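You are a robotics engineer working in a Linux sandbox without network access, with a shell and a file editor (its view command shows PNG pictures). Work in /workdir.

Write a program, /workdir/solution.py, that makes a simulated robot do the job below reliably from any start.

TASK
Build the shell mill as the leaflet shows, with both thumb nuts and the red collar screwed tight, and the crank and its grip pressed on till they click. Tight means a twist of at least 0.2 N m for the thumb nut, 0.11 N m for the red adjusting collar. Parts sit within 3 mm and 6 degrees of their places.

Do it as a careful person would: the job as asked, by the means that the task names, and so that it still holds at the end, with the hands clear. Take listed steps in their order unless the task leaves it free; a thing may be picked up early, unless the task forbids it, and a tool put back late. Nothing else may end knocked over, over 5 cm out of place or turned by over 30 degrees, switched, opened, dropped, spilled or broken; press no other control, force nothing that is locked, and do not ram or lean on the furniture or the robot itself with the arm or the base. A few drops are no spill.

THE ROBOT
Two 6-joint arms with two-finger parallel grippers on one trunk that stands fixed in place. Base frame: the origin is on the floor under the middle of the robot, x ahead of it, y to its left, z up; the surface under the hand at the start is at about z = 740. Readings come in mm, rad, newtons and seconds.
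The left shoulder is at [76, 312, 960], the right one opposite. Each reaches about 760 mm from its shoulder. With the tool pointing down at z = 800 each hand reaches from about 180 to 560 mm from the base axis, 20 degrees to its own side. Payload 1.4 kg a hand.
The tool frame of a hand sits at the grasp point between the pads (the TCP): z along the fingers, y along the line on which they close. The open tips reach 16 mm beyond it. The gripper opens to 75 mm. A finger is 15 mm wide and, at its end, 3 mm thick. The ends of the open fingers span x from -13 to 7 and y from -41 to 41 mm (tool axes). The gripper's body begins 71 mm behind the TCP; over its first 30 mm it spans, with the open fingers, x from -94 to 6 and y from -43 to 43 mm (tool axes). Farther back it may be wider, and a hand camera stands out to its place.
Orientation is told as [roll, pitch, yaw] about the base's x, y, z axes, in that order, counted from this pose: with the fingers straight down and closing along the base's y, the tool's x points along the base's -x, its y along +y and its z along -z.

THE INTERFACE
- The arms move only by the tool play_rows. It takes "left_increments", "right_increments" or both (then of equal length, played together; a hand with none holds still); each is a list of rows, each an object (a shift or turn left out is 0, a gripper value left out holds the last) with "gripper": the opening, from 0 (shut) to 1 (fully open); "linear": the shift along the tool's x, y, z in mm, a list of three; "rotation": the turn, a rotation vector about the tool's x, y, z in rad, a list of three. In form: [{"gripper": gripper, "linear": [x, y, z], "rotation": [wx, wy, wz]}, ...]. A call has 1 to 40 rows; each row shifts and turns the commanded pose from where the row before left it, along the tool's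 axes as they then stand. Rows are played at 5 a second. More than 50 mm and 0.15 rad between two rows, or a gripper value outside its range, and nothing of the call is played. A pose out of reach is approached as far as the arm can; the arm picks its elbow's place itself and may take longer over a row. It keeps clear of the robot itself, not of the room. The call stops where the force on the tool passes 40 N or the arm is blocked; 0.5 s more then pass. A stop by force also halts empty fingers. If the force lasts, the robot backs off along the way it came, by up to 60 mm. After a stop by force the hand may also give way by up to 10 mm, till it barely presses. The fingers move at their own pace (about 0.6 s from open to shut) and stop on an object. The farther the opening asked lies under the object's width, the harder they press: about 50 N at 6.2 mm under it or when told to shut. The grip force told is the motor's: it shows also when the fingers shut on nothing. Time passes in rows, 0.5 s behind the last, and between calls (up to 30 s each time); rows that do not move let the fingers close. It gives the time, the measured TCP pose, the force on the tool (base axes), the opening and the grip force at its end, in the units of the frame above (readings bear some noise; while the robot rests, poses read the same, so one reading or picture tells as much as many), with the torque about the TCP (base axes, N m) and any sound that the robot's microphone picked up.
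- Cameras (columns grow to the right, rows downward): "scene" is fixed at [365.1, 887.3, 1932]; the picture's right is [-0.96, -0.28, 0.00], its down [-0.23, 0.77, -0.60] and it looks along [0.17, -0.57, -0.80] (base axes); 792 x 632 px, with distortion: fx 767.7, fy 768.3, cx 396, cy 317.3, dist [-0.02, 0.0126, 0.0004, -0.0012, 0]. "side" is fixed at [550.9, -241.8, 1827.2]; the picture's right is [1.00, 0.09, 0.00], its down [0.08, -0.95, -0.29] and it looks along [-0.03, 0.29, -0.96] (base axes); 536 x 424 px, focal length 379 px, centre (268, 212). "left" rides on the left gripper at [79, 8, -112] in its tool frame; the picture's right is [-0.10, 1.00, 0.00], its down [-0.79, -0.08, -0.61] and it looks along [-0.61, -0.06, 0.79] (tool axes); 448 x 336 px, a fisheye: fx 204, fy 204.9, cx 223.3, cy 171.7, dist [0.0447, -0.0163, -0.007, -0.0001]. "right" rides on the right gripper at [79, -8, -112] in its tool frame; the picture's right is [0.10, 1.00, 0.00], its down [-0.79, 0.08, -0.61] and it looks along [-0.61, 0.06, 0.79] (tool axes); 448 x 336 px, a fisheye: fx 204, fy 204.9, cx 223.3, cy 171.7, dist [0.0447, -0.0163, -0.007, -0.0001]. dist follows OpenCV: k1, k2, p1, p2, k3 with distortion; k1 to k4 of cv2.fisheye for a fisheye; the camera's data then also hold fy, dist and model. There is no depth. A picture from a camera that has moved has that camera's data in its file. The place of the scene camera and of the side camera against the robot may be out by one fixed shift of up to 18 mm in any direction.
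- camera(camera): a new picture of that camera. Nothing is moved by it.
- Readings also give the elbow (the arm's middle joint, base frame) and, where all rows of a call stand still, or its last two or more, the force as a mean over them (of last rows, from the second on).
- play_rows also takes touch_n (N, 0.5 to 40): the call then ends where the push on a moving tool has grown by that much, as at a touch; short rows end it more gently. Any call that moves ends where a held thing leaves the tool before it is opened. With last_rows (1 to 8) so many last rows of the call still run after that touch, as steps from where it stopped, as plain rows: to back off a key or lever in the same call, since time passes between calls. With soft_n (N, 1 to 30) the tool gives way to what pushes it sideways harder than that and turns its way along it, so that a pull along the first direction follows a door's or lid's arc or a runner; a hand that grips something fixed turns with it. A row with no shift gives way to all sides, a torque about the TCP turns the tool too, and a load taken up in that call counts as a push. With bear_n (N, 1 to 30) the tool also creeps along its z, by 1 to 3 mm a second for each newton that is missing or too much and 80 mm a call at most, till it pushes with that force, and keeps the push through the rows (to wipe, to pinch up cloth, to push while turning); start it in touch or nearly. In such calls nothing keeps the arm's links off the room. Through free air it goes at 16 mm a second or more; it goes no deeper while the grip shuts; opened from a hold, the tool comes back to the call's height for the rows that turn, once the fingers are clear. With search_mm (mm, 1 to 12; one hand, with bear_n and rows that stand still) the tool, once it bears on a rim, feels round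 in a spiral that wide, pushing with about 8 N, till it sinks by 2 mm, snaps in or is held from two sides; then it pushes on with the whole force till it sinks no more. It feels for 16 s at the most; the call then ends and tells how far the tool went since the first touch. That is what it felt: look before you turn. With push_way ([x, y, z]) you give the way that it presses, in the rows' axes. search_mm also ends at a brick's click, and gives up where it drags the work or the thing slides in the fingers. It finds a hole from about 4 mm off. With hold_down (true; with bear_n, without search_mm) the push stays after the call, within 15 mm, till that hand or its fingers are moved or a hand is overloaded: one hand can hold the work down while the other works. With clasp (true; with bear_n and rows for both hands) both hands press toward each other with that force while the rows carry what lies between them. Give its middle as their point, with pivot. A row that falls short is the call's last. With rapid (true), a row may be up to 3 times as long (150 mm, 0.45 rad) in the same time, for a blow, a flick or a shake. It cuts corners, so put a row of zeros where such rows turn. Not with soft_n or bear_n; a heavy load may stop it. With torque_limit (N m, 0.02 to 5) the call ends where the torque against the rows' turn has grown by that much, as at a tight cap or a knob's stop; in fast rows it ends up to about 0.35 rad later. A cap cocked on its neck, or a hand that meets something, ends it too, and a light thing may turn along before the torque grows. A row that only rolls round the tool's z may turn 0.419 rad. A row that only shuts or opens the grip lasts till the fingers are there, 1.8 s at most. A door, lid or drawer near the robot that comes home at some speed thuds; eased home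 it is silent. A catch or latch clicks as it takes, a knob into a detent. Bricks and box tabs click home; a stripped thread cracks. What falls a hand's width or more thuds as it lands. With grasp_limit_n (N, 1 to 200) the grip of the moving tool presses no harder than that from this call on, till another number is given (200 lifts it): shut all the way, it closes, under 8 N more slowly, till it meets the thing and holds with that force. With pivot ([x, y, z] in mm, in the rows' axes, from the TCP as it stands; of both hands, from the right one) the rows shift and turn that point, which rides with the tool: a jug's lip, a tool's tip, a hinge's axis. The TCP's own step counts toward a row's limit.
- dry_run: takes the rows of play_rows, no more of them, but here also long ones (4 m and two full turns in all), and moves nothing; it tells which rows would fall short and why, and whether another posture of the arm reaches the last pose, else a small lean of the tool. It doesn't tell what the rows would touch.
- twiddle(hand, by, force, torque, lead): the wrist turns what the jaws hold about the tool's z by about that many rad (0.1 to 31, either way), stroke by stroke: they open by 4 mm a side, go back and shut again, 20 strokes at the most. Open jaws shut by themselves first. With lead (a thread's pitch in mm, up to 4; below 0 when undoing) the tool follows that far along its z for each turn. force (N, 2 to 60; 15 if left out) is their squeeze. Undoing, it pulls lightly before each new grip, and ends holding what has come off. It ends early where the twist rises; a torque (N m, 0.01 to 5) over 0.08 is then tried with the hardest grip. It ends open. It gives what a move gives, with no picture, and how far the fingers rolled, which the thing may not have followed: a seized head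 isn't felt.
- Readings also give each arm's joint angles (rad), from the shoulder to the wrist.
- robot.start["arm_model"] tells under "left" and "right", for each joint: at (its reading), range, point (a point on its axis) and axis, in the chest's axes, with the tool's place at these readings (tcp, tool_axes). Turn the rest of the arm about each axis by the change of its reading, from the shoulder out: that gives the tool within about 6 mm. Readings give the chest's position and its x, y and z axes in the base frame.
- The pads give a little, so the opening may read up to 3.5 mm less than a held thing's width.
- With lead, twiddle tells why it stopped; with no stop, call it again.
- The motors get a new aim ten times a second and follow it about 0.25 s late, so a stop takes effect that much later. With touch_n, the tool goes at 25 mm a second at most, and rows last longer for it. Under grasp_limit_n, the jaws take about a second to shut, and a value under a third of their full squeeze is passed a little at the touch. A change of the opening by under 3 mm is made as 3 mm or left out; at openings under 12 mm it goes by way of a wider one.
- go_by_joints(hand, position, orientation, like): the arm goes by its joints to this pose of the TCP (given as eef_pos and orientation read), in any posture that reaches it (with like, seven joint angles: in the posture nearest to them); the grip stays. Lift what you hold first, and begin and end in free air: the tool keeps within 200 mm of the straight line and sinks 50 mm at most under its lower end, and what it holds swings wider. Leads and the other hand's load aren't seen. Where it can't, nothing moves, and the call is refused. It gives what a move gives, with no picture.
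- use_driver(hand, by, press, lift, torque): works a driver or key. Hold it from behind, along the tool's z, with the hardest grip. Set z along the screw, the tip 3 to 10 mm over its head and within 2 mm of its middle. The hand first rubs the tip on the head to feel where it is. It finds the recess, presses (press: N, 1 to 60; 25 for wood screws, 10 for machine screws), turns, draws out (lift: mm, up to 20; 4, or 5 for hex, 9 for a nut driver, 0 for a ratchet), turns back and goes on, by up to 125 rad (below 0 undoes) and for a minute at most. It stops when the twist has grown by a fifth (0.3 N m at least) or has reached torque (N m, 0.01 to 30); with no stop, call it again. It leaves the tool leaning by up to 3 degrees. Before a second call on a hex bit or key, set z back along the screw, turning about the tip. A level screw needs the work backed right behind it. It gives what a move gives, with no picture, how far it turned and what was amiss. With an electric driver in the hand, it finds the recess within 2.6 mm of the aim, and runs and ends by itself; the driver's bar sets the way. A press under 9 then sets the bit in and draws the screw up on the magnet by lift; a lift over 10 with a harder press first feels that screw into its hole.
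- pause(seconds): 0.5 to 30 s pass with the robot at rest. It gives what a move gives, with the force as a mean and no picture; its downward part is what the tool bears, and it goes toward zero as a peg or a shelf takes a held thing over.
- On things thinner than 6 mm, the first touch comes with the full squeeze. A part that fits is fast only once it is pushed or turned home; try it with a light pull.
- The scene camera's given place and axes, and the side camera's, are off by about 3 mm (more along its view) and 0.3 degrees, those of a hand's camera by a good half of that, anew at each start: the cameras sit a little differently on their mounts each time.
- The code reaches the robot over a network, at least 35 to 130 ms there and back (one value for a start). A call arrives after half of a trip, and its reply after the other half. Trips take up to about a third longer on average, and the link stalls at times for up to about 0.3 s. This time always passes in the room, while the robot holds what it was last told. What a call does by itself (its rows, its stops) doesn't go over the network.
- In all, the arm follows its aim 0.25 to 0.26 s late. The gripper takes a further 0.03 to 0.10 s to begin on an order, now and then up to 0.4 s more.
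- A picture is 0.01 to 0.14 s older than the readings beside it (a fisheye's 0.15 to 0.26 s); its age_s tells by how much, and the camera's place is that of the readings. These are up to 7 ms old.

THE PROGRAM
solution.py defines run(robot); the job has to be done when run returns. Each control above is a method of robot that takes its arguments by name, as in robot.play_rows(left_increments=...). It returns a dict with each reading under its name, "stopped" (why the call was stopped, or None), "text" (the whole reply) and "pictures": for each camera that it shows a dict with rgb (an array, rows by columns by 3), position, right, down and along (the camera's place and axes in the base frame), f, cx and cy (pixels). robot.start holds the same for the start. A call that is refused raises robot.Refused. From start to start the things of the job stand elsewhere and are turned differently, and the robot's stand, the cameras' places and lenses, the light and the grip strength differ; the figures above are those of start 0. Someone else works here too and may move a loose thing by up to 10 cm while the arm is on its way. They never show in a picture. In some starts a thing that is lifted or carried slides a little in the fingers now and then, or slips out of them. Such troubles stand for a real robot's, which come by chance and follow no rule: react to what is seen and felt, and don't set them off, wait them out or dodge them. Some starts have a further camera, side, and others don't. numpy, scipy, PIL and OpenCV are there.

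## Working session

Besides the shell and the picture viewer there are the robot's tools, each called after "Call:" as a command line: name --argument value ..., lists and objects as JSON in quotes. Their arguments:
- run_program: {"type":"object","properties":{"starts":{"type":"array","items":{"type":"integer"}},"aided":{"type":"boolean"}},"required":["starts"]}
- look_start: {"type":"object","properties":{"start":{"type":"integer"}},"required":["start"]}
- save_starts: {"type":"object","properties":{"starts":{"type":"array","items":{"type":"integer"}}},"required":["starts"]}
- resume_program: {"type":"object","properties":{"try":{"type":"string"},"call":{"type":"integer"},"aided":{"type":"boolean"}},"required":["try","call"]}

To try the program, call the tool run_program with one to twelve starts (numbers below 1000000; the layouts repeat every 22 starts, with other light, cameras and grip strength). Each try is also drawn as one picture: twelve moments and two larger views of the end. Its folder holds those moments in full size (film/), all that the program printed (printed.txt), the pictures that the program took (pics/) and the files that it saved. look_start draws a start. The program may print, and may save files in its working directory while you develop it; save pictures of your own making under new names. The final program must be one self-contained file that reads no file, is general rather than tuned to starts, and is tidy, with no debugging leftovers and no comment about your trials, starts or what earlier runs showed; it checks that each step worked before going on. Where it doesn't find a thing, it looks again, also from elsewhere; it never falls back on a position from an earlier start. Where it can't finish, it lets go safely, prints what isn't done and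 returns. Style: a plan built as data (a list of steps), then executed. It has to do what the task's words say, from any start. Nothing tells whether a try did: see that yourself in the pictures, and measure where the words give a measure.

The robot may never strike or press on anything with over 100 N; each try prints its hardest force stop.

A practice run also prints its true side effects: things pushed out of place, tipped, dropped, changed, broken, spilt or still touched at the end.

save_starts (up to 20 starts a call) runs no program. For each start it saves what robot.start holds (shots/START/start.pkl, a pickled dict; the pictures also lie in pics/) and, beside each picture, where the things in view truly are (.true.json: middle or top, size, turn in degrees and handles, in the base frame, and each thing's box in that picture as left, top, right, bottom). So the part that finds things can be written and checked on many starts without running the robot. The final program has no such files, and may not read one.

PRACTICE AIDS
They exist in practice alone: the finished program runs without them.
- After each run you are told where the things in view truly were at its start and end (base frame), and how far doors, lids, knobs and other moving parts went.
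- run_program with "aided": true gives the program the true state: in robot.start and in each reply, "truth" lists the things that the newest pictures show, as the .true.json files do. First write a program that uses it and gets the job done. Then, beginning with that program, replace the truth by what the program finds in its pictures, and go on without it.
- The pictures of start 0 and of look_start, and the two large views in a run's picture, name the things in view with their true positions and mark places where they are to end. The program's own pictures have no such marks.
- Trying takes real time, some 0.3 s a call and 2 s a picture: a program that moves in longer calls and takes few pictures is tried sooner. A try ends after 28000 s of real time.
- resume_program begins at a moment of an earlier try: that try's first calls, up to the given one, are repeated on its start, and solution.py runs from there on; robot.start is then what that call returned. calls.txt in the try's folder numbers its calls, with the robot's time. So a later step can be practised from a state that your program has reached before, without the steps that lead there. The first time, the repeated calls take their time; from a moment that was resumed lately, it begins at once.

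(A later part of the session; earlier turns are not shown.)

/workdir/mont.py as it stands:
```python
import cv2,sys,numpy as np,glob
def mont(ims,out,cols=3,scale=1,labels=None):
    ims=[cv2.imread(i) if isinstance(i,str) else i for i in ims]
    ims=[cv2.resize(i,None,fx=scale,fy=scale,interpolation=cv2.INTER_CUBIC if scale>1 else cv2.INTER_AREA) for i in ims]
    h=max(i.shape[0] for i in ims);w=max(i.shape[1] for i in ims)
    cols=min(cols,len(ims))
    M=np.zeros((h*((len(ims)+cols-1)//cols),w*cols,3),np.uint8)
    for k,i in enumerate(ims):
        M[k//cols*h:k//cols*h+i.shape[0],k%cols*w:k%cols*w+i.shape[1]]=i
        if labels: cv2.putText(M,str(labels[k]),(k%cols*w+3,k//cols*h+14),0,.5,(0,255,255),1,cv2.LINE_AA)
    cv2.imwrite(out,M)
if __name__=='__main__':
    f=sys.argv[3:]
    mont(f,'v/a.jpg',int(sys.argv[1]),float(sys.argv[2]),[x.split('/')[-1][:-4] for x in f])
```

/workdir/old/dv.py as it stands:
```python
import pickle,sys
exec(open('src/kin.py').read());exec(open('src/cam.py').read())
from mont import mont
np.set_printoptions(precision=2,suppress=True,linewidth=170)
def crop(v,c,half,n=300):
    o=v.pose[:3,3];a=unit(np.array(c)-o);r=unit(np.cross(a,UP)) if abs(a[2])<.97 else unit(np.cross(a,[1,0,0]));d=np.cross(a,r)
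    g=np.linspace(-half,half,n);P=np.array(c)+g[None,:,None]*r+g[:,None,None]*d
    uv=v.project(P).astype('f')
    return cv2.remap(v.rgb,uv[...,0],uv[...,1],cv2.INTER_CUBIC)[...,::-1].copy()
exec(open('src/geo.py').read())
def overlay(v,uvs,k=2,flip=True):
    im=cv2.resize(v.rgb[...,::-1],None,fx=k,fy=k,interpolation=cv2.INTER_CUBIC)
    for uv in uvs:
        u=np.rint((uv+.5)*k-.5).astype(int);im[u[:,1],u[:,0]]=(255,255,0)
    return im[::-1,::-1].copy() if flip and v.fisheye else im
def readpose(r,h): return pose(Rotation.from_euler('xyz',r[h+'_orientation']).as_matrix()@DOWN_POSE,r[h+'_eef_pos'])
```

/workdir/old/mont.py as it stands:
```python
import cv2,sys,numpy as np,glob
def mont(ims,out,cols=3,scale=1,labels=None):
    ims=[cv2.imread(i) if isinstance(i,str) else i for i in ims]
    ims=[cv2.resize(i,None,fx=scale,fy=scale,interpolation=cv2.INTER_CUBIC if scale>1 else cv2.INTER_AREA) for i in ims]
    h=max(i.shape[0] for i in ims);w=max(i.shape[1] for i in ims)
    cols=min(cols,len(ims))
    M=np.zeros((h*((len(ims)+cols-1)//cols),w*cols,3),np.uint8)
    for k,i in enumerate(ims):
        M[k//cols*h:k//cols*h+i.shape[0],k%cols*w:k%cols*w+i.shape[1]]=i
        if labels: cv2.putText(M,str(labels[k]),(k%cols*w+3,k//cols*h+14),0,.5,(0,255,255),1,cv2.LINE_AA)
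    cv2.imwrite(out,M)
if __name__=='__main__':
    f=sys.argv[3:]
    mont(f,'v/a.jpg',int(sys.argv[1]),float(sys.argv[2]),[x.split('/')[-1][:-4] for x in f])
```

View /workdir/v/a.jpg

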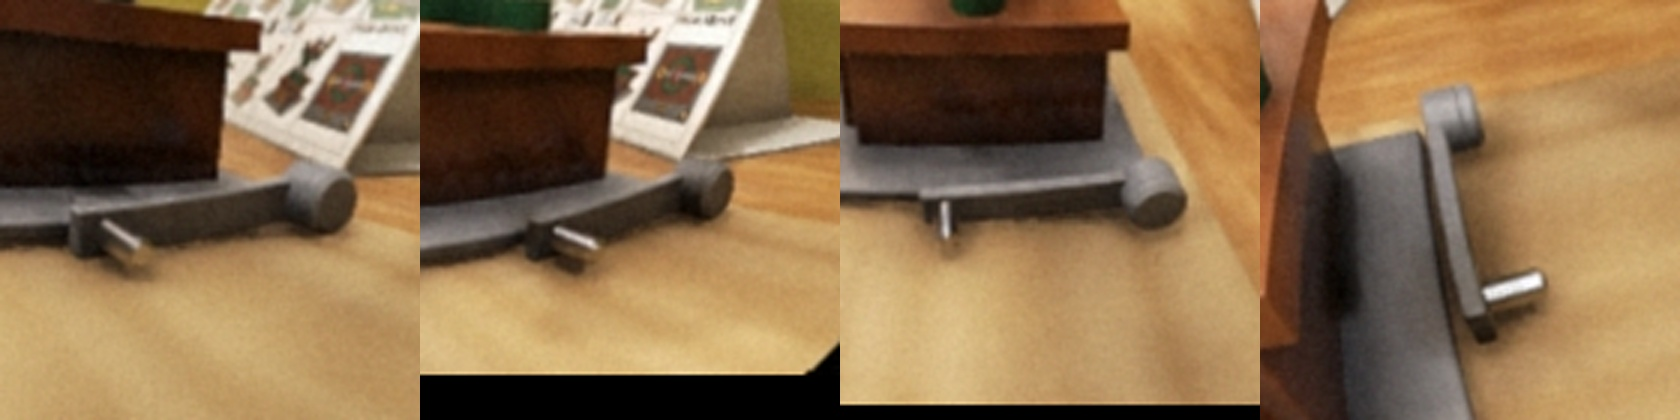

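```bash
cd /workdir && P=runs/048_start2020/pics; python3 mont.py 4 0.9 $P/1259_right.png $P/1262_right.png $P/1264_right.png $P/1268_right.png $P/1275_right.png $P/1277_right.png $P/1279_right.png $P/1282_right.png; cat dev.py; cat dv.py | head -30; ls runs | tail -70 | tr '\n' ' '; ls runs/*/ck_17.pkl | tail -20
```

```text
import pickle,builtins,traceback
np.set_printoptions(precision=2,suppress=True,linewidth=200,legacy='1.25')
LOG=open('log.txt','w');NC=[0];PICS=[];NP=[0]
def print(*a,**k): builtins.print(f"[{NC[0]}]",*a,**k,file=LOG,flush=True)
def crop(v,c,half,n=300,pts=()):
    c=np.array(c);o=v.pose[:3,3];a=unit(c-o);r=unit(np.cross(a,UP)) if abs(a[2])<.97 else unit(np.cross(a,[1,0,0]));d=np.cross(a,r)
    g=np.linspace(-half,half,n);P=c+g[None,:,None]*r+g[:,None,None]*d
    uv=v.project(P).astype('f');im=cv2.remap(v.rgb,uv[...,0],uv[...,1],cv2.INTER_CUBIC)[...,::-1].copy()
    for P in pts:
        Q=(P-o)/((P-o)@a)[:,None]*np.linalg.norm(c-o)
        for u in (np.c_[Q@r,Q@d]/half+1)/2*(n-1):
            if abs(u).max()<5000: cv2.circle(im,tuple(int(x*8) for x in u),4,(255,255,0),-1,cv2.LINE_AA,3)
    return im
class Rb:
    def __init__(s,r): s.r=r;s.start=r.start;s.Refused=r.Refused
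    def __getattr__(s,n):
        def f(**k):
            o=getattr(s.r,n)(**k);NC[0]+=1
            if o.get('stopped'): print('STOPPED',o['stopped'])
            for l in o['text'].split('\n'):
                if n!='camera' and l and not l.startswith(('t:','left_','right_','chest ','left joints allow','right joints allow','stop')): print('TEXT',l)
            return o
        return f
FOCUS=[None];TRACE=[];REC=[]
_snap=World.snap
def flush(w):
    while PICS:
        v,n,mot=PICS.pop(0)
        if v.name in SIDE and np.allclose(mot,w.arms[v.name].motors): v.pose=w.cameras[v.name].camera
        REC.append(dict(call=n,name=v.name,pose=v.pose,things={b.name:b.pose for b in w.things},focus=FOCUS[0],tools={h:(a.tool,a.gap) for h,a in w.arms.items()}))
def snap(w,name):
    v=_snap(w,name);PICS.append((v,NC[0],w.arms[name].motors.copy() if name in SIDE else 0));return v
World.snap=snap
WW=[None];_play=Arm.play
def play(a,*x,**k): flush(WW[0]);return _play(a,*x,**k)
Arm.play=play
def hp(t): return f"h{math.atan2(-t[0,1],t[1,1])/DEGREE:.0f} p{math.atan2(-t[2,0],-t[2,2])/DEGREE:.0f}"
_fm=Router.first_move
def fm(s,*a,**k):
    t=time.process_time();m=_fm(s,*a,**k);print('  move',m.arm.name,m.bite.point,'from',apply(inverse(s.world.mill.pose),s.body.middle).round(),hp(s.body.pose@m.grasp),'to',(inverse(s.world.mill.pose)@m.place)[:3,3].round(),hp(m.place@m.grasp),'short',m.short,'cpu %.1f'%(time.process_time()-t));return m
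Router.first_move=fm
def checkpoint(w,tag):
    flush(w);nm=lambda b:b and b.name
    S=dict(call=NC[0],cov=w.belief.cov,world={k:v for k,v in vars(w).items() if k not in('robot','belief','arms','cameras','mill','plank','parts','sockets')},
      bodies=[{k:(nm(v) if k=='holder' else v) for k,v in vars(b).items() if k not in('belief','kind','shape')} for b in w.belief.members if isinstance(b,Body)],
      arms={h:{k:(nm(v) if k=='held' else (v.values,v.belief.cov,v.anchor.local) if k=='lag' else v) for k,v in vars(a).items() if k not in('robot','world','belief','lens','fingers','error','reply','bite')} for h,a in w.arms.items()},cams=list(w.cameras),pics=PIC0[0])
    pickle.dump(S,open(f'ck_{tag.replace(" ","_")}.pkl','wb'));print('CHECKPOINT',tag,'t',max(a.reply['t'] for a in w.arms.values()),'cpu %.0f'%time.process_time())
PIC0=[None]
def begin(robot,cls,names,ck=None):
    rb=Rb(robot)
    if ck:
        S=pickle.load(open(ck,'rb'));rb.start={**robot.start,'pictures':S['pics']};NC[0]=S['call']
        if 'left_eef_pos' not in rb.start: rb.start={**rb.pause(seconds=.5),'pictures':S['pics']}
    PIC0[0]={k:{**p,'rgb':np.zeros(p['rgb'].shape[:2]+(0,),'u1')} for k,p in rb.start['pictures'].items()}
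    w=WW[0]=cls(rb,names)
    if ck:
        w.belief.cov=S['cov'];vars(w).update(S['world'])
        for b,d in zip([b for b in w.belief.members if isinstance(b,Body)],S['bodies']): vars(b).update(d);b.holder=d['holder'] and {**w.arms,'base':w.mill}[d['holder']]
        if not w.sockets.known:
            w.belief.cov=block_diag(w.belief.cov,np.zeros((6,6)));w.sockets.put(w.mill.pose)
        for b in w.parts.values():
            if vars(b).pop('fitted',0) and not b.holder: b.hand_to(w.mill)
        for h,a in w.arms.items():
            d=dict(S['arms'][h]);a.values[:]=d.pop('values');L=d.pop('lag')
            if 'aim' in d: L=(L[0],block_diag(L[1],np.zeros((6,6))),d.pop('aim'))
            a.lag.values,a.lag.belief.cov,a.lag.anchor.local=L;vars(a).update(d);a.held=d['held'] and w.parts[d['held']];a.refresh()
    return w
def finish():
    flush(WW[0]);pickle.dump(REC,open('rec.pkl','wb'));pickle.dump(TRACE,open('trace.pkl','wb'))
import pickle,sys,os,glob
for _m in 'head kin geo parts cam belief arm sight find plan job fit run'.split():
    if os.path.exists(f'src/{_m}.py'): exec(compile(open(f'src/{_m}.py').read(),f'src/{_m}.py','exec'))
from mont import mont
np.set_printoptions(precision=2,suppress=True,linewidth=170)
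def crop(v,c,half,n=300,pts=()):
    c=np.array(c);o=v.pose[:3,3];a=unit(c-o);r=unit(np.cross(a,UP)) if abs(a[2])<.97 else unit(np.cross(a,[1,0,0]));d=np.cross(a,r)
    g=np.linspace(-half,half,n);P=c+g[None,:,None]*r+g[:,None,None]*d
    uv=v.project(P).astype('f');im=cv2.remap(v.rgb,uv[...,0],uv[...,1],cv2.INTER_CUBIC)[...,::-1].copy()
    for P in pts:
        Q=(P-o)/((P-o)@a)[:,None]*np.linalg.norm(c-o)
        for u in (np.c_[Q@r,Q@d]/half+1)/2*(n-1):
            if abs(u).max()<5000: cv2.circle(im,tuple(int(x*8) for x in u),6,(255,255,0),-1,cv2.LINE_AA,3)
    return im
def overlay(v,uvs,k=2,flip=True):
    im=cv2.resize(v.rgb[...,::-1],None,fx=k,fy=k,interpolation=cv2.INTER_CUBIC)
    for uv in uvs:
        u=np.rint((uv+.5)*k-.5).astype(int);im[u[:,1],u[:,0]]=(255,255,0)
    return im[::-1,::-1].copy() if flip and v.fisheye else im
034_start12 035_start10 036_start23 036_start24 036_start28 036_start29 036_start30 036_start35 036_start36 036_start37 036_start38 036_start39 037_start38 038_start44 038_start47 038_start48 038_start49 038_start53 038_start54 038_start55 038_start56 038_start62 038_start63 038_start64 038_start65 039_start53 040_start1000 040_start1001 040_start1002 040_start1003 040_start1004 040_start1005 040_start1006 040_start1007 040_start1008 040_start1009 040_start1010 040_start1011 041_start1002 041_start1005 041_start1007 042_start1009 043_start1003 043_start1009 043_start1011 044_start1009 045_start44 046_start56 047_start2002 047_start2003 047_start2004 047_start2005 047_start2006 047_start2007 047_start2008 047_start2009 047_start2010 047_start2011 048_start2012 048_start2013 048_start2014 048_start2015 048_start2016 048_start2017 048_start2018 048_start2019 048_start2020 048_start2021 048_start2022 048_start2023 runs/036_start28/ck_17.pkl
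runs/036_start29/ck_17.pkl
runs/036_start30/ck_17.pkl
runs/036_start35/ck_17.pkl
runs/036_start36/ck_17.pkl
runs/036_start37/ck_17.pkl
runs/036_start38/ck_17.pkl
runs/036_start39/ck_17.pkl
runs/038_start44/ck_17.pkl
runs/038_start47/ck_17.pkl
runs/038_start48/ck_17.pkl
runs/038_start49/ck_17.pkl
runs/038_start53/ck_17.pkl
runs/038_start54/ck_17.pkl
runs/038_start55/ck_17.pkl
runs/038_start56/ck_17.pkl
runs/038_start62/ck_17.pkl
runs/038_start63/ck_17.pkl
runs/038_start64/ck_17.pkl
runs/038_start65/ck_17.pkl
```

View /workdir/v/a.jpg

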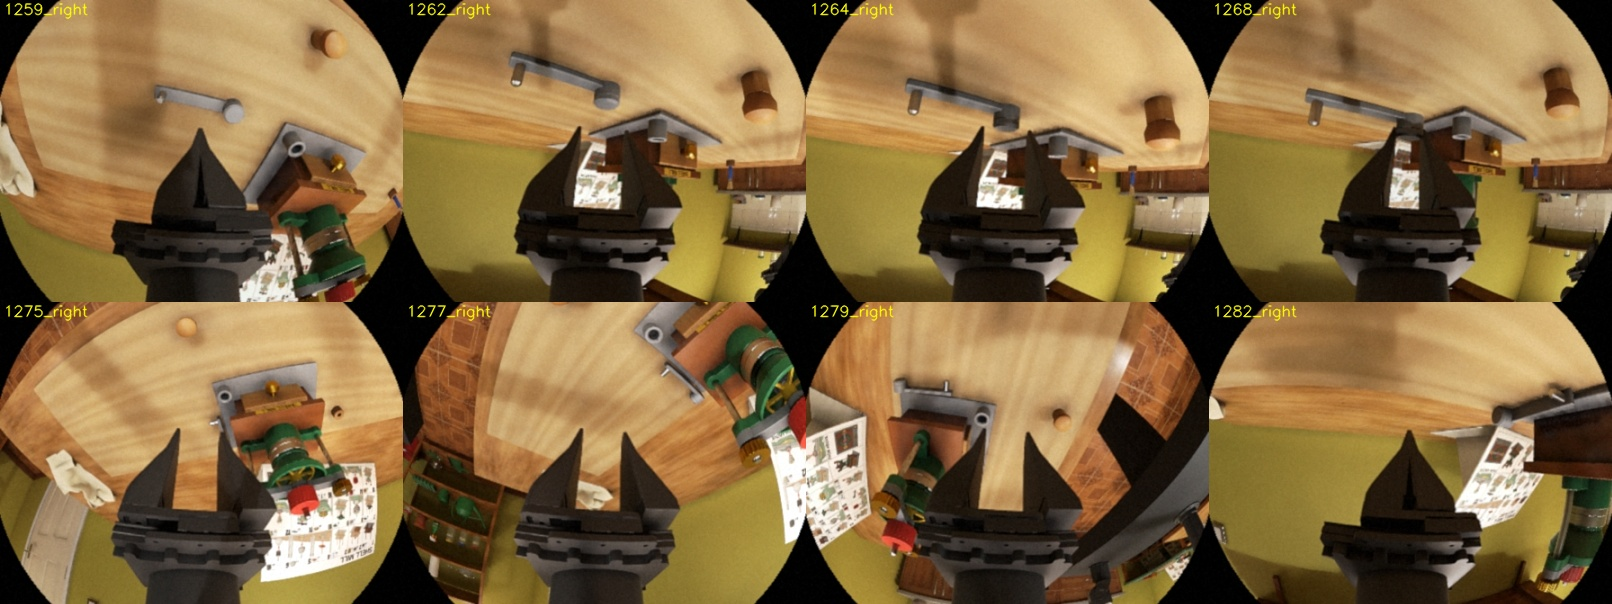

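```bash
cd /workdir && cat src/arm.py; cat src/belief.py | sed -n 1,231p
```

```text
# ---------------------------------------------------------------- driving an arm

FULL_GAP, FULL_SQUEEZE = 75.0, 200
PADS = (0.0, 0.0, 9.0)
TREMOR, LONGEST_LEAD = 0.45, 235.0
STIFFNESS = np.array([80.0, 80.0, 80.0, 10.0, 10.0, 10.0])
# How far a joint stays behind its aim: expected values and spreads (rad, rad per N m, kg).
LAGS = {
    "friction": ([0.003, 0.005, 0.005, 0.008, 0.008, 0.006], [0.0015, 0.003, 0.003, 0.004, 0.004, 0.003]),
    "loaded friction": ([0, 0.0013, 0.0013, 0.005, 0.005, 0], [0, 0.0004, 0.0004, 0.002, 0.002, 0]),
    "droop": ([0] * 6, [0.001, 0.002, 0.002, 0.004, 0.003, 0.003]),
    "loaded droop": ([0] * 6, 0.04 / STIFFNESS),
    "load": ([0], [0]),
}


class Setback(Exception):
    """A step went otherwise than planned."""


def read_pose(reply, hand):
    return pose(Rotation.from_euler("xyz", reply[hand + "_orientation"]).as_matrix() @ DOWN_POSE,
                reply[hand + "_eef_pos"])


class Lag:
    """Learns how far each soft joint stays behind its aim, and the anchor: the pose that the rows count from."""

    def __init__(self):
        self.values, doubt = (np.concatenate(column).astype(float) for column in zip(*LAGS.values()))
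        self.belief = Belief()
        self.slot = self.belief.enrol(self, doubt)
        self.anchor = Body(self.belief, "anchor", None)

    def nudge(self, change):
        self.values += change

    @staticmethod
    def terms(hand, joints, ways):
        """What the values are multiplied by, for each row and joint."""
        torques = gravity_torques(hand, joints, 0.0)
        own = [factor[..., None] * np.eye(6) for factor in (ways, ways * abs(torques), np.ones_like(ways), torques)]
        return np.concatenate([*own, ((torques - gravity_torques(hand, joints, 1.0)) / STIFFNESS)[..., None]], -1)

    def learn(self, terms, levers, point, short, runs):
        """Takes in how far the joints fell short after their runs; levers tell how they move a point of the hand."""
        shares = np.linalg.pinv(levers)
        link = self.belief.widen(self.slot, terms) - shares @ self.anchor.motion(point)
        tremor = TREMOR * shares[:, 3:]
        doubt = np.repeat([0.001, 0.002], 3) + 0.4 * norm(tremor) + 0.02 * (abs(runs) < 0.001 + 2 * norm(tremor))
        noise = tremor @ tremor.T + np.diag(doubt ** 2)
        self.belief.loosen(slice(12, 18), np.array(LAGS["droop"][1]) * 0.2 * math.sqrt(min(norm(runs), 1.0)))
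        surprise = short @ np.linalg.solve(link @ self.belief.cov @ link.T + noise, short)
        weight = np.linalg.inv(noise) / max(1.0, surprise / 15)
        self.belief.fuse(link, weight, weight @ short)

    def take_load(self, mass):
        self.values[-1] = mass
        self.belief.loosen(slice(24, 25), np.array([0.3 * mass]), keep=0.0)


class Arm(ArmModel):
    """Moves the true hand by aiming each soft joint past its friction and its load."""

    def __init__(self, world, name):
        self.world, self.reply, reading = world, world.robot.start, read_pose(world.robot.start, name)
        self.lens = View(name, self.reply["pictures"][name])
        super().__init__(world.belief, name, reading, inverse(reading) @ self.lens.told)
        self.home = joints_for(name, pose(attitude(0.25 * SIDE[name], 0.35), (310, 430 * SIDE[name], 1020)))
        self.fingers = [Body(world.belief, "finger", FINGER) for _ in range(2)]
        self.lag, self.clicks, self.holding_gap = Lag(), 0, 0.0
        self.count_from(self.reply, 0.1)
        self.note_gap()

    @property
    def aim(self):
        return self.lag.anchor.pose @ self.played

    def count_from(self, reply, doubt):
        """Takes note that the robot has set the aim to about where the hand is read."""
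        angle, shift = 2 * doubt, 6 * doubt
        self.lag.anchor.put(read_pose(reply, self.name), tilt=angle, yaw=angle, level=shift, height=shift)
        self.played = pose()

    def note_gap(self):
        self.gap = self.reply[self.name + "_finger_gap"]
        for finger, side in zip(self.fingers, (-1, 1)):
            finger.holder, finger.local = self, pose(np.diag([1, side, 1]), [0, side * self.gap / 2, 0])

    def hand_at(self, tool):
        """The shapes of the hand, each with its pose."""
        return [(finger.shape, tool @ finger.local) for finger in self.fingers] + [(PALM.shape, tool)]

    def rows_through(self, aims, rapid):
        rows = []
        for aim in aims:
            step = inverse(self.aim) @ aim
            size = max(norm(step[:3, 3]) / 49, norm(turn_vector(step)) / 0.148) / (3 if rapid else 1)
            for goal in between(self.aim, aim, 1 + int(size)):
                step = inverse(self.aim) @ goal
                linear, rotation = step[:3, 3].round(1), turn_vector(step).round(4)
                self.played = self.played @ pose(turn(rotation), linear)
                rows.append({"linear": linear.tolist(), "rotation": rotation.tolist()})
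        return rows

    def play(self, rows, path=(), **options):
        """Plays rows and takes in the readings; gives the reason if the rows were cut short."""
        for first in range(0, len(rows), 40):
            options[self.name + "_increments"] = rows[first:first + 40]
            reply = self.reply = self.world.robot.play_rows(**options)
            self.clicks += bool(re.search("heard.*(snap|click)", reply["text"]))
            halt = reply["stopped"] or " ".join(re.findall(".*out of reach.*", reply["text"]))
            if halt:
                self.count_from(reply, 2.5)
                if reply["stopped"]:
                    self.world.other(self).count_from(reply, 0.3)
                break
        self.note_gap()
        self.moved(np.vstack([*(() if halt else path), self.motors_at(read_pose(reply, self.name))]))
        return halt

    def check_hold(self):
        body, gap = self.held, self.holding_gap
        if body and self.gap < 0.7 * gap:
            body.put(None)
            self.hold(None)
            self.set_gap(gap + 5)
            raise Setback(f"the {body.name} has slipped out of the jaws")

    def motors_at(self, reading):
        coarse = np.delete(self.reply[self.name + "_joint angles"], 2)
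        fine = joints_for(self.name, reading)
        return fine if np.all(abs(fine - coarse) < 0.2) else coarse

    def follow(self, joints, efforts=None, free=True, **options):
        """Goes through joint angles, one a row; free tells that nothing touches.

        efforts are the twist (N m) and the force (N) that the hand is to exert in each row."""
        if np.isnan(joints).any():
            raise Setback(f"the {self.name} hand can't reach that far")
        slack = self.slack_along(joints - self.joints + self.motors)
        motors = joints - self.bend(joints - self.error["offset"], slack)
        runs = [np.zeros(6)]
        for step in np.diff(np.vstack([self.motors, motors]), axis=0):
            runs.append(np.where(runs[-1] * step < 0, np.clip(runs[-1], -0.002, 0.002), runs[-1]) + step)
        terms = Lag.terms(self.name, joints, np.clip(np.array(runs[1:]) / 0.002, -1, 1))
        points, axes, tool = self.frames(joints[-1])
        aims, levers = motors + terms @ self.lag.values, spin(axes, points, apply(tool, PADS))
        if efforts is not None:
            aims = np.clip(aims + efforts * np.repeat([1, 1e-3], 3) @ levers / STIFFNESS, JOINT_LOW, JOINT_HIGH)
        halt = self.play(self.rows_through(tool_for(self.name, aims), options.get("rapid")), motors[:-1], **options)
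        self.check_hold()
        if halt:
            raise Setback(halt)
        if free and efforts is None:
            TRACE.append((self.name, self.held and self.held.name, terms[-1], aims[-1] - self.motors, motors[-1] - self.motors, runs[-1], 0, levers, len(joints), NC[0]))  #DEV
            self.lag.learn(terms[-1], levers, apply(tool, PADS), motors[-1] - self.motors, runs[-1])

    def arrive(self, joints, **options):
        """Goes through joint angles and slows down before the last."""
        before = joints[-2] if len(joints) > 1 else self.joints
        if abs(joints[-1] - before).max() > 0.025:
            joints = np.vstack([joints[:-1], before + np.outer([0.6, 0.9, 1.0], joints[-1] - before)])
        self.follow(joints, **options)

    def glide(self, goal, pace=8.0, **options):
        """Moves the hand along a straight line, pace millimetres a row."""
        step = inverse(self.tool) @ goal
        count = 1 + int(max(norm(step[:3, 3]), 150 * norm(turn_vector(step))) / pace)
        self.arrive(self.joints_at(between(self.tool, goal, count)), **options)

    def exert(self, tool, shares, twist=(0.0, 0.0, 0.0), force=(0.0, 0.0, 0.0)):
        """Keeps to a pose and exerts in each row a share of a twist and a force."""
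        self.follow(np.tile(self.joints_at(tool), (len(shares), 1)), np.outer(shares, [*twist, *force]), rapid=True)

    def might(self, joints):
        """How hard the hand can push down (N) before the arm counts as blocked or the wrist's aim meets its end."""
        points, axes, tool = self.frames(joints)
        levers = np.cross(tool[..., None, :3, 3] - points, axes)[..., 2]
        give = 1e-3 * levers / STIFFNESS
        spare = (JOINT_HIGH + self.error["offset"] - joints)[..., 3]
        return np.minimum(LONGEST_LEAD / dot(levers, give), spare / np.maximum(give[..., 3], 1e-6))

    def hold(self, body):
        self.held, self.holding_gap = body, self.gap
        self.lag.take_load(self.load)

    def set_gap(self, gap, **options):
        self.play([{"gripper": float(np.clip(gap / FULL_GAP, 0, 1))}], **options)

# ---------------------------------------------------------------- what is believed, and how surely

class Belief:
    """One Kalman filter over the errors of the arms, the cameras and the parts."""

    def __init__(self):
        self.cov, self.members = np.zeros((0, 0)), []

    def enrol(self, member, doubt):
        self.members.append(member)
        self.cov = block_diag(self.cov, np.diag(np.square(doubt)))
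        return slice(len(self.cov) - len(doubt), len(self.cov))

    def widen(self, slot, columns):
        """Columns over one member's errors, as columns over all errors."""
        out = np.zeros((len(columns), len(self.cov)))
        out[:, slot] = columns
        return out

    def nudge(self, change):
        for member in self.members:
            if change[member.slot].any():
                member.nudge(change[member.slot])

    def loosen(self, slot, doubt, keep=1.0):
        """Keeps a share of some errors and adds new ones: spreads, or a matrix with one column for each cause."""
        doubt = np.diag(doubt) if np.ndim(doubt) == 1 else doubt
        self.cov[slot] *= keep
        self.cov[:, slot] *= keep
        self.cov[slot, slot] += doubt @ doubt.T

    def recast(self, slot, link):
        """Replaces some errors by a linear mix of all errors."""
        self.cov[slot] = link @ self.cov
        self.cov[:, slot] = self.cov @ link.T

    def fuse(self, link, weight, pull):
        """Takes in a measurement of link @ errors, given in information form."""
        shared = self.cov @ link.T
        gain = shared @ np.linalg.inv(np.eye(len(link)) + weight @ link @ shared)
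        self.cov -= gain @ weight @ shared.T
        self.cov = (self.cov + self.cov.T) / 2
        self.nudge(gain @ pull)

    def measure(self, link, misses, doubt):
        weight = np.diag(1 / np.square(doubt))
        self.fuse(link, weight, weight @ misses)


def spin(axes, origin, point):
    """Columns of (turn, shift of the point) for turns round axes through an origin."""
    return np.hstack([axes, np.cross(axes, point - origin)]).T


def slide(axes):
    return np.hstack([np.zeros_like(axes), axes]).T


def spreads(tilt=0.0, yaw=0.0, level=0.0, height=0.0):
    """Doubts in degrees and millimetres, as spreads of a turn and a shift."""
    return np.array([tilt * DEGREE, tilt * DEGREE, yaw * DEGREE, level, level, height])


class Body:
    """A rigid thing; its pose is kept in the frame of its holder (a hand or the mill), or else in the base frame."""

    def __init__(self, belief, name, kind, place=None):
        self.belief, self.name, self.kind = belief, name, kind
        self.shape = kind.shape if kind else None
        self.pivot = self.shape.middle if kind else np.zeros(3)
        self.local, self.holder, self.score, self.last_seen, self.clicked = place, None, 1.0, None, False
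        self.slot = belief.enrol(self, np.zeros(6))

    @property
    def known(self):
        return self.local is not None

    @property
    def lost(self):
        return self.last_seen is not None and not self.known

    @property
    def fitted(self):
        return isinstance(self.holder, Body)

    @property
    def pose(self):
        return self.holder.pose @ self.local if self.holder else self.local

    @property
    def middle(self):
        return apply(self.pose, self.pivot)

    def nudge(self, change):
        if self.known:
            self.local = shifted(turned(self.local, change[:3], apply(self.local, self.pivot)), change[3:])

    def motion(self, point):
        """How the body's turn and the place of a point on it follow from the errors."""
        axes = self.holder.pose[:3, :3].T if self.holder else np.eye(3)
        own = self.belief.widen(self.slot, np.hstack([spin(axes, self.middle, point), slide(axes)]))
        return own + self.holder.motion(point) if self.holder else own

    def doubt(self, keep=1.0, **doubts):
        """Adds doubt about the pose of a body at rest, which tilts about its origin."""
        lever = self.local[:3, :3] @ self.pivot if self.known else np.zeros(3)
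        causes = np.hstack([spin(np.eye(3), 0.0, lever), slide(np.eye(3))])
        self.belief.loosen(self.slot, causes * spreads(**doubts), keep)

    def put(self, place, **doubts):
        """Forgets what was believed and starts from this pose in the base frame (None: not known)."""
        self.last_seen = self.middle if self.known else self.last_seen
        self.holder = self.holder if self.fitted and place is not None else None
        self.local = inverse(self.holder.pose) @ place if self.holder else place
        self.doubt(keep=0.0, **doubts)

    def hand_to(self, holder):
        """From now on the body rides with this holder, or with None stays where it is."""
        place, link = self.pose, self.motion(self.middle)
        if holder:
            back = holder.pose[:3, :3].T
            place, link = inverse(holder.pose) @ place, block_diag(back, back) @ (link - holder.motion(self.middle))
        self.belief.recast(self.slot, link)
        self.local, self.holder = place, holder


# How an arm differs from its readings: each error's expected values and spreads (rad, mm, rad per N m).
ARM_ERRORS = {
    "offset": ([0] * 6, [0.015, 0.012, 0.008, 0.065, 0.02, 0.025]),
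    "gain": ([0] * 6, [0.004] * 6),
    "sag": ([0, 6e-4, 3e-4, 6e-3, 7e-3, 0], [0, 6e-4, 6e-4, 6e-3, 6e-3, 6e-3]),
    "lash": ([0.0027, 0, 0, 0, 0, 0], [0.001, 0, 0, 5e-4, 0.001, 0.001]),
    "play": ([0] * 6, [0.0012, 0.001, 0.001, 0.002, 0.002, 0.002]),
    "stand": ([0, 0, 0], [22.0, 16.0, 8.0]),
    "lean": ([0, -0.013], [0.005, 0.006]),
    "tip": ([1.8, 0, -1.8], [1.5] * 3),
    "lens turn": ([0] * 3, [0.004] * 3),
    "lens shift": ([0] * 3, [1.8] * 3),
}
MID_JOINTS = np.array([0.4, 0.5, 1.7, 0.4, 1.57, 0.0])
LINK_MASSES = np.array([0.0, 1.3, 1.0, 0.45, 0.4, 0.7])


def gravity_torques(hand, joints, load):
    """What the links' weight and a load (kg) at the TCP put on each joint, in N m."""
    points, axes, tool = frames_for(hand, joints)
    hand_points = apply(tool, [[-CRANKED, 0, -150], [-CRANKED, 0, -80], [0, 0, 5]])
    centres = np.concatenate([(points[..., :4, :] + points[..., 1:5, :]) / 2, hand_points], -2)
    borne = np.triu(np.tile(np.append(LINK_MASSES, load), (6, 1)))
    moments = borne @ centres - borne.sum(1)[:, None] * points
    return dot(np.cross(moments, -9.81e-3 * UP), axes)


class ArmModel:
    """Turns an arm's readings into the true pose of its hand and camera."""

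    def __init__(self, belief, name, reading, mount):
        self.belief, self.name, self.mount = belief, name, mount
        self.values, doubt = (np.concatenate(column).astype(float) for column in zip(*ARM_ERRORS.values()))
        ends = np.cumsum([len(values) for values, _ in ARM_ERRORS.values()])
        self.error = dict(zip(ARM_ERRORS, np.split(self.values, ends)))
        self.slot = belief.enrol(self, doubt)
        play_end = self.slot.start + ends[list(ARM_ERRORS).index("play")]
        self.play_slot = slice(play_end - 6, play_end)
        self.motors, self.slack, self.held = joints_for(name, reading), np.zeros(6), None
        self.refresh()

    @property
    def pose(self):
        return self.tool

    @property
    def load(self):
        return self.held.kind.mass if self.held else 0.0

    @property
    def wrist_offset(self):
        """The larger this is, the farther a nearly straight arm falls short of its readings."""
        return abs(self.error["offset"][3])

    def factors(self, motors, slack):
        """What the first five errors are multiplied by, joint by joint."""
        return np.broadcast_arrays(1.0, motors - MID_JOINTS, gravity_torques(self.name, motors, self.load), slack, 1.0)

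    def bend(self, motors, slack):
        """How far the links stand from where the motors are read."""
        return sum(factor * values for factor, values in zip(self.factors(motors, slack), self.error.values()))

    def refresh(self):
        self.base = shifted(turned(pose(), [*self.error["lean"], 0], SHOULDER[self.name]), self.error["stand"])
        self.joints = self.motors + self.bend(self.motors, self.slack)
        self.points, self.axes, self.tool = self.frames(self.joints)
        self.camera = self.tool @ self.mount @ pose(turn(self.error["lens turn"]), self.error["lens shift"])

    def frames(self, joints):
        points, axes, tool = frames_for(self.name, joints)
        return apply(self.base, points), axes @ self.base[:3, :3].T, self.base @ tool @ pose(position=self.error["tip"])

    def joints_at(self, tool):
        return joints_for(self.name, inverse(self.base) @ tool @ pose(position=-self.error["tip"]))

    def nudge(self, change):
        self.values += change
        self.refresh()

    def motion(self, point, lens=False):
        """How the hand's turn and the place of a point on it (or on its camera) follow from the errors."""
        joints, eye = spin(self.axes, self.points, point), self.camera[:3, :3].T * lens
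        columns = [joints * factor for factor in self.factors(self.motors, self.slack)]
        columns += [slide(np.eye(3)), spin(np.eye(3)[:2], SHOULDER[self.name], point), slide(self.tool[:3, :3].T),
                    spin(eye, self.camera[:3, 3], point), slide(eye)]
        return self.belief.widen(self.slot, np.hstack(columns))

    def slack_along(self, path):
        """Which side of its backlash each link lies on, as the motors go through these angles."""
        slack = [self.slack]
        for step in np.diff(np.vstack([self.motors, path]), axis=0):
            slack.append(np.clip(slack[-1] - step / 0.003, -1, 1))
        return np.array(slack[1:])

    def moved(self, path):
        """Takes note that the motors went through these angles."""
        keep = math.exp(-norm(np.diff(np.vstack([self.motors, path]), axis=0)).sum() / 0.6)
        self.motors, self.slack = path[-1], self.slack_along(path)[-1]
        self.error["play"] *= keep
        fold = 0.03 * self.wrist_offset / max(self.motors[2] - FORE_ANGLE, 0.3) ** 3
        causes = np.column_stack([np.diag(ARM_ERRORS["play"][1]), fold * np.array([0, -1, 2, -1, 0, 0])])
        self.belief.loosen(self.play_slot, causes * math.sqrt(1 - keep ** 2), keep)
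        self.refresh()
```

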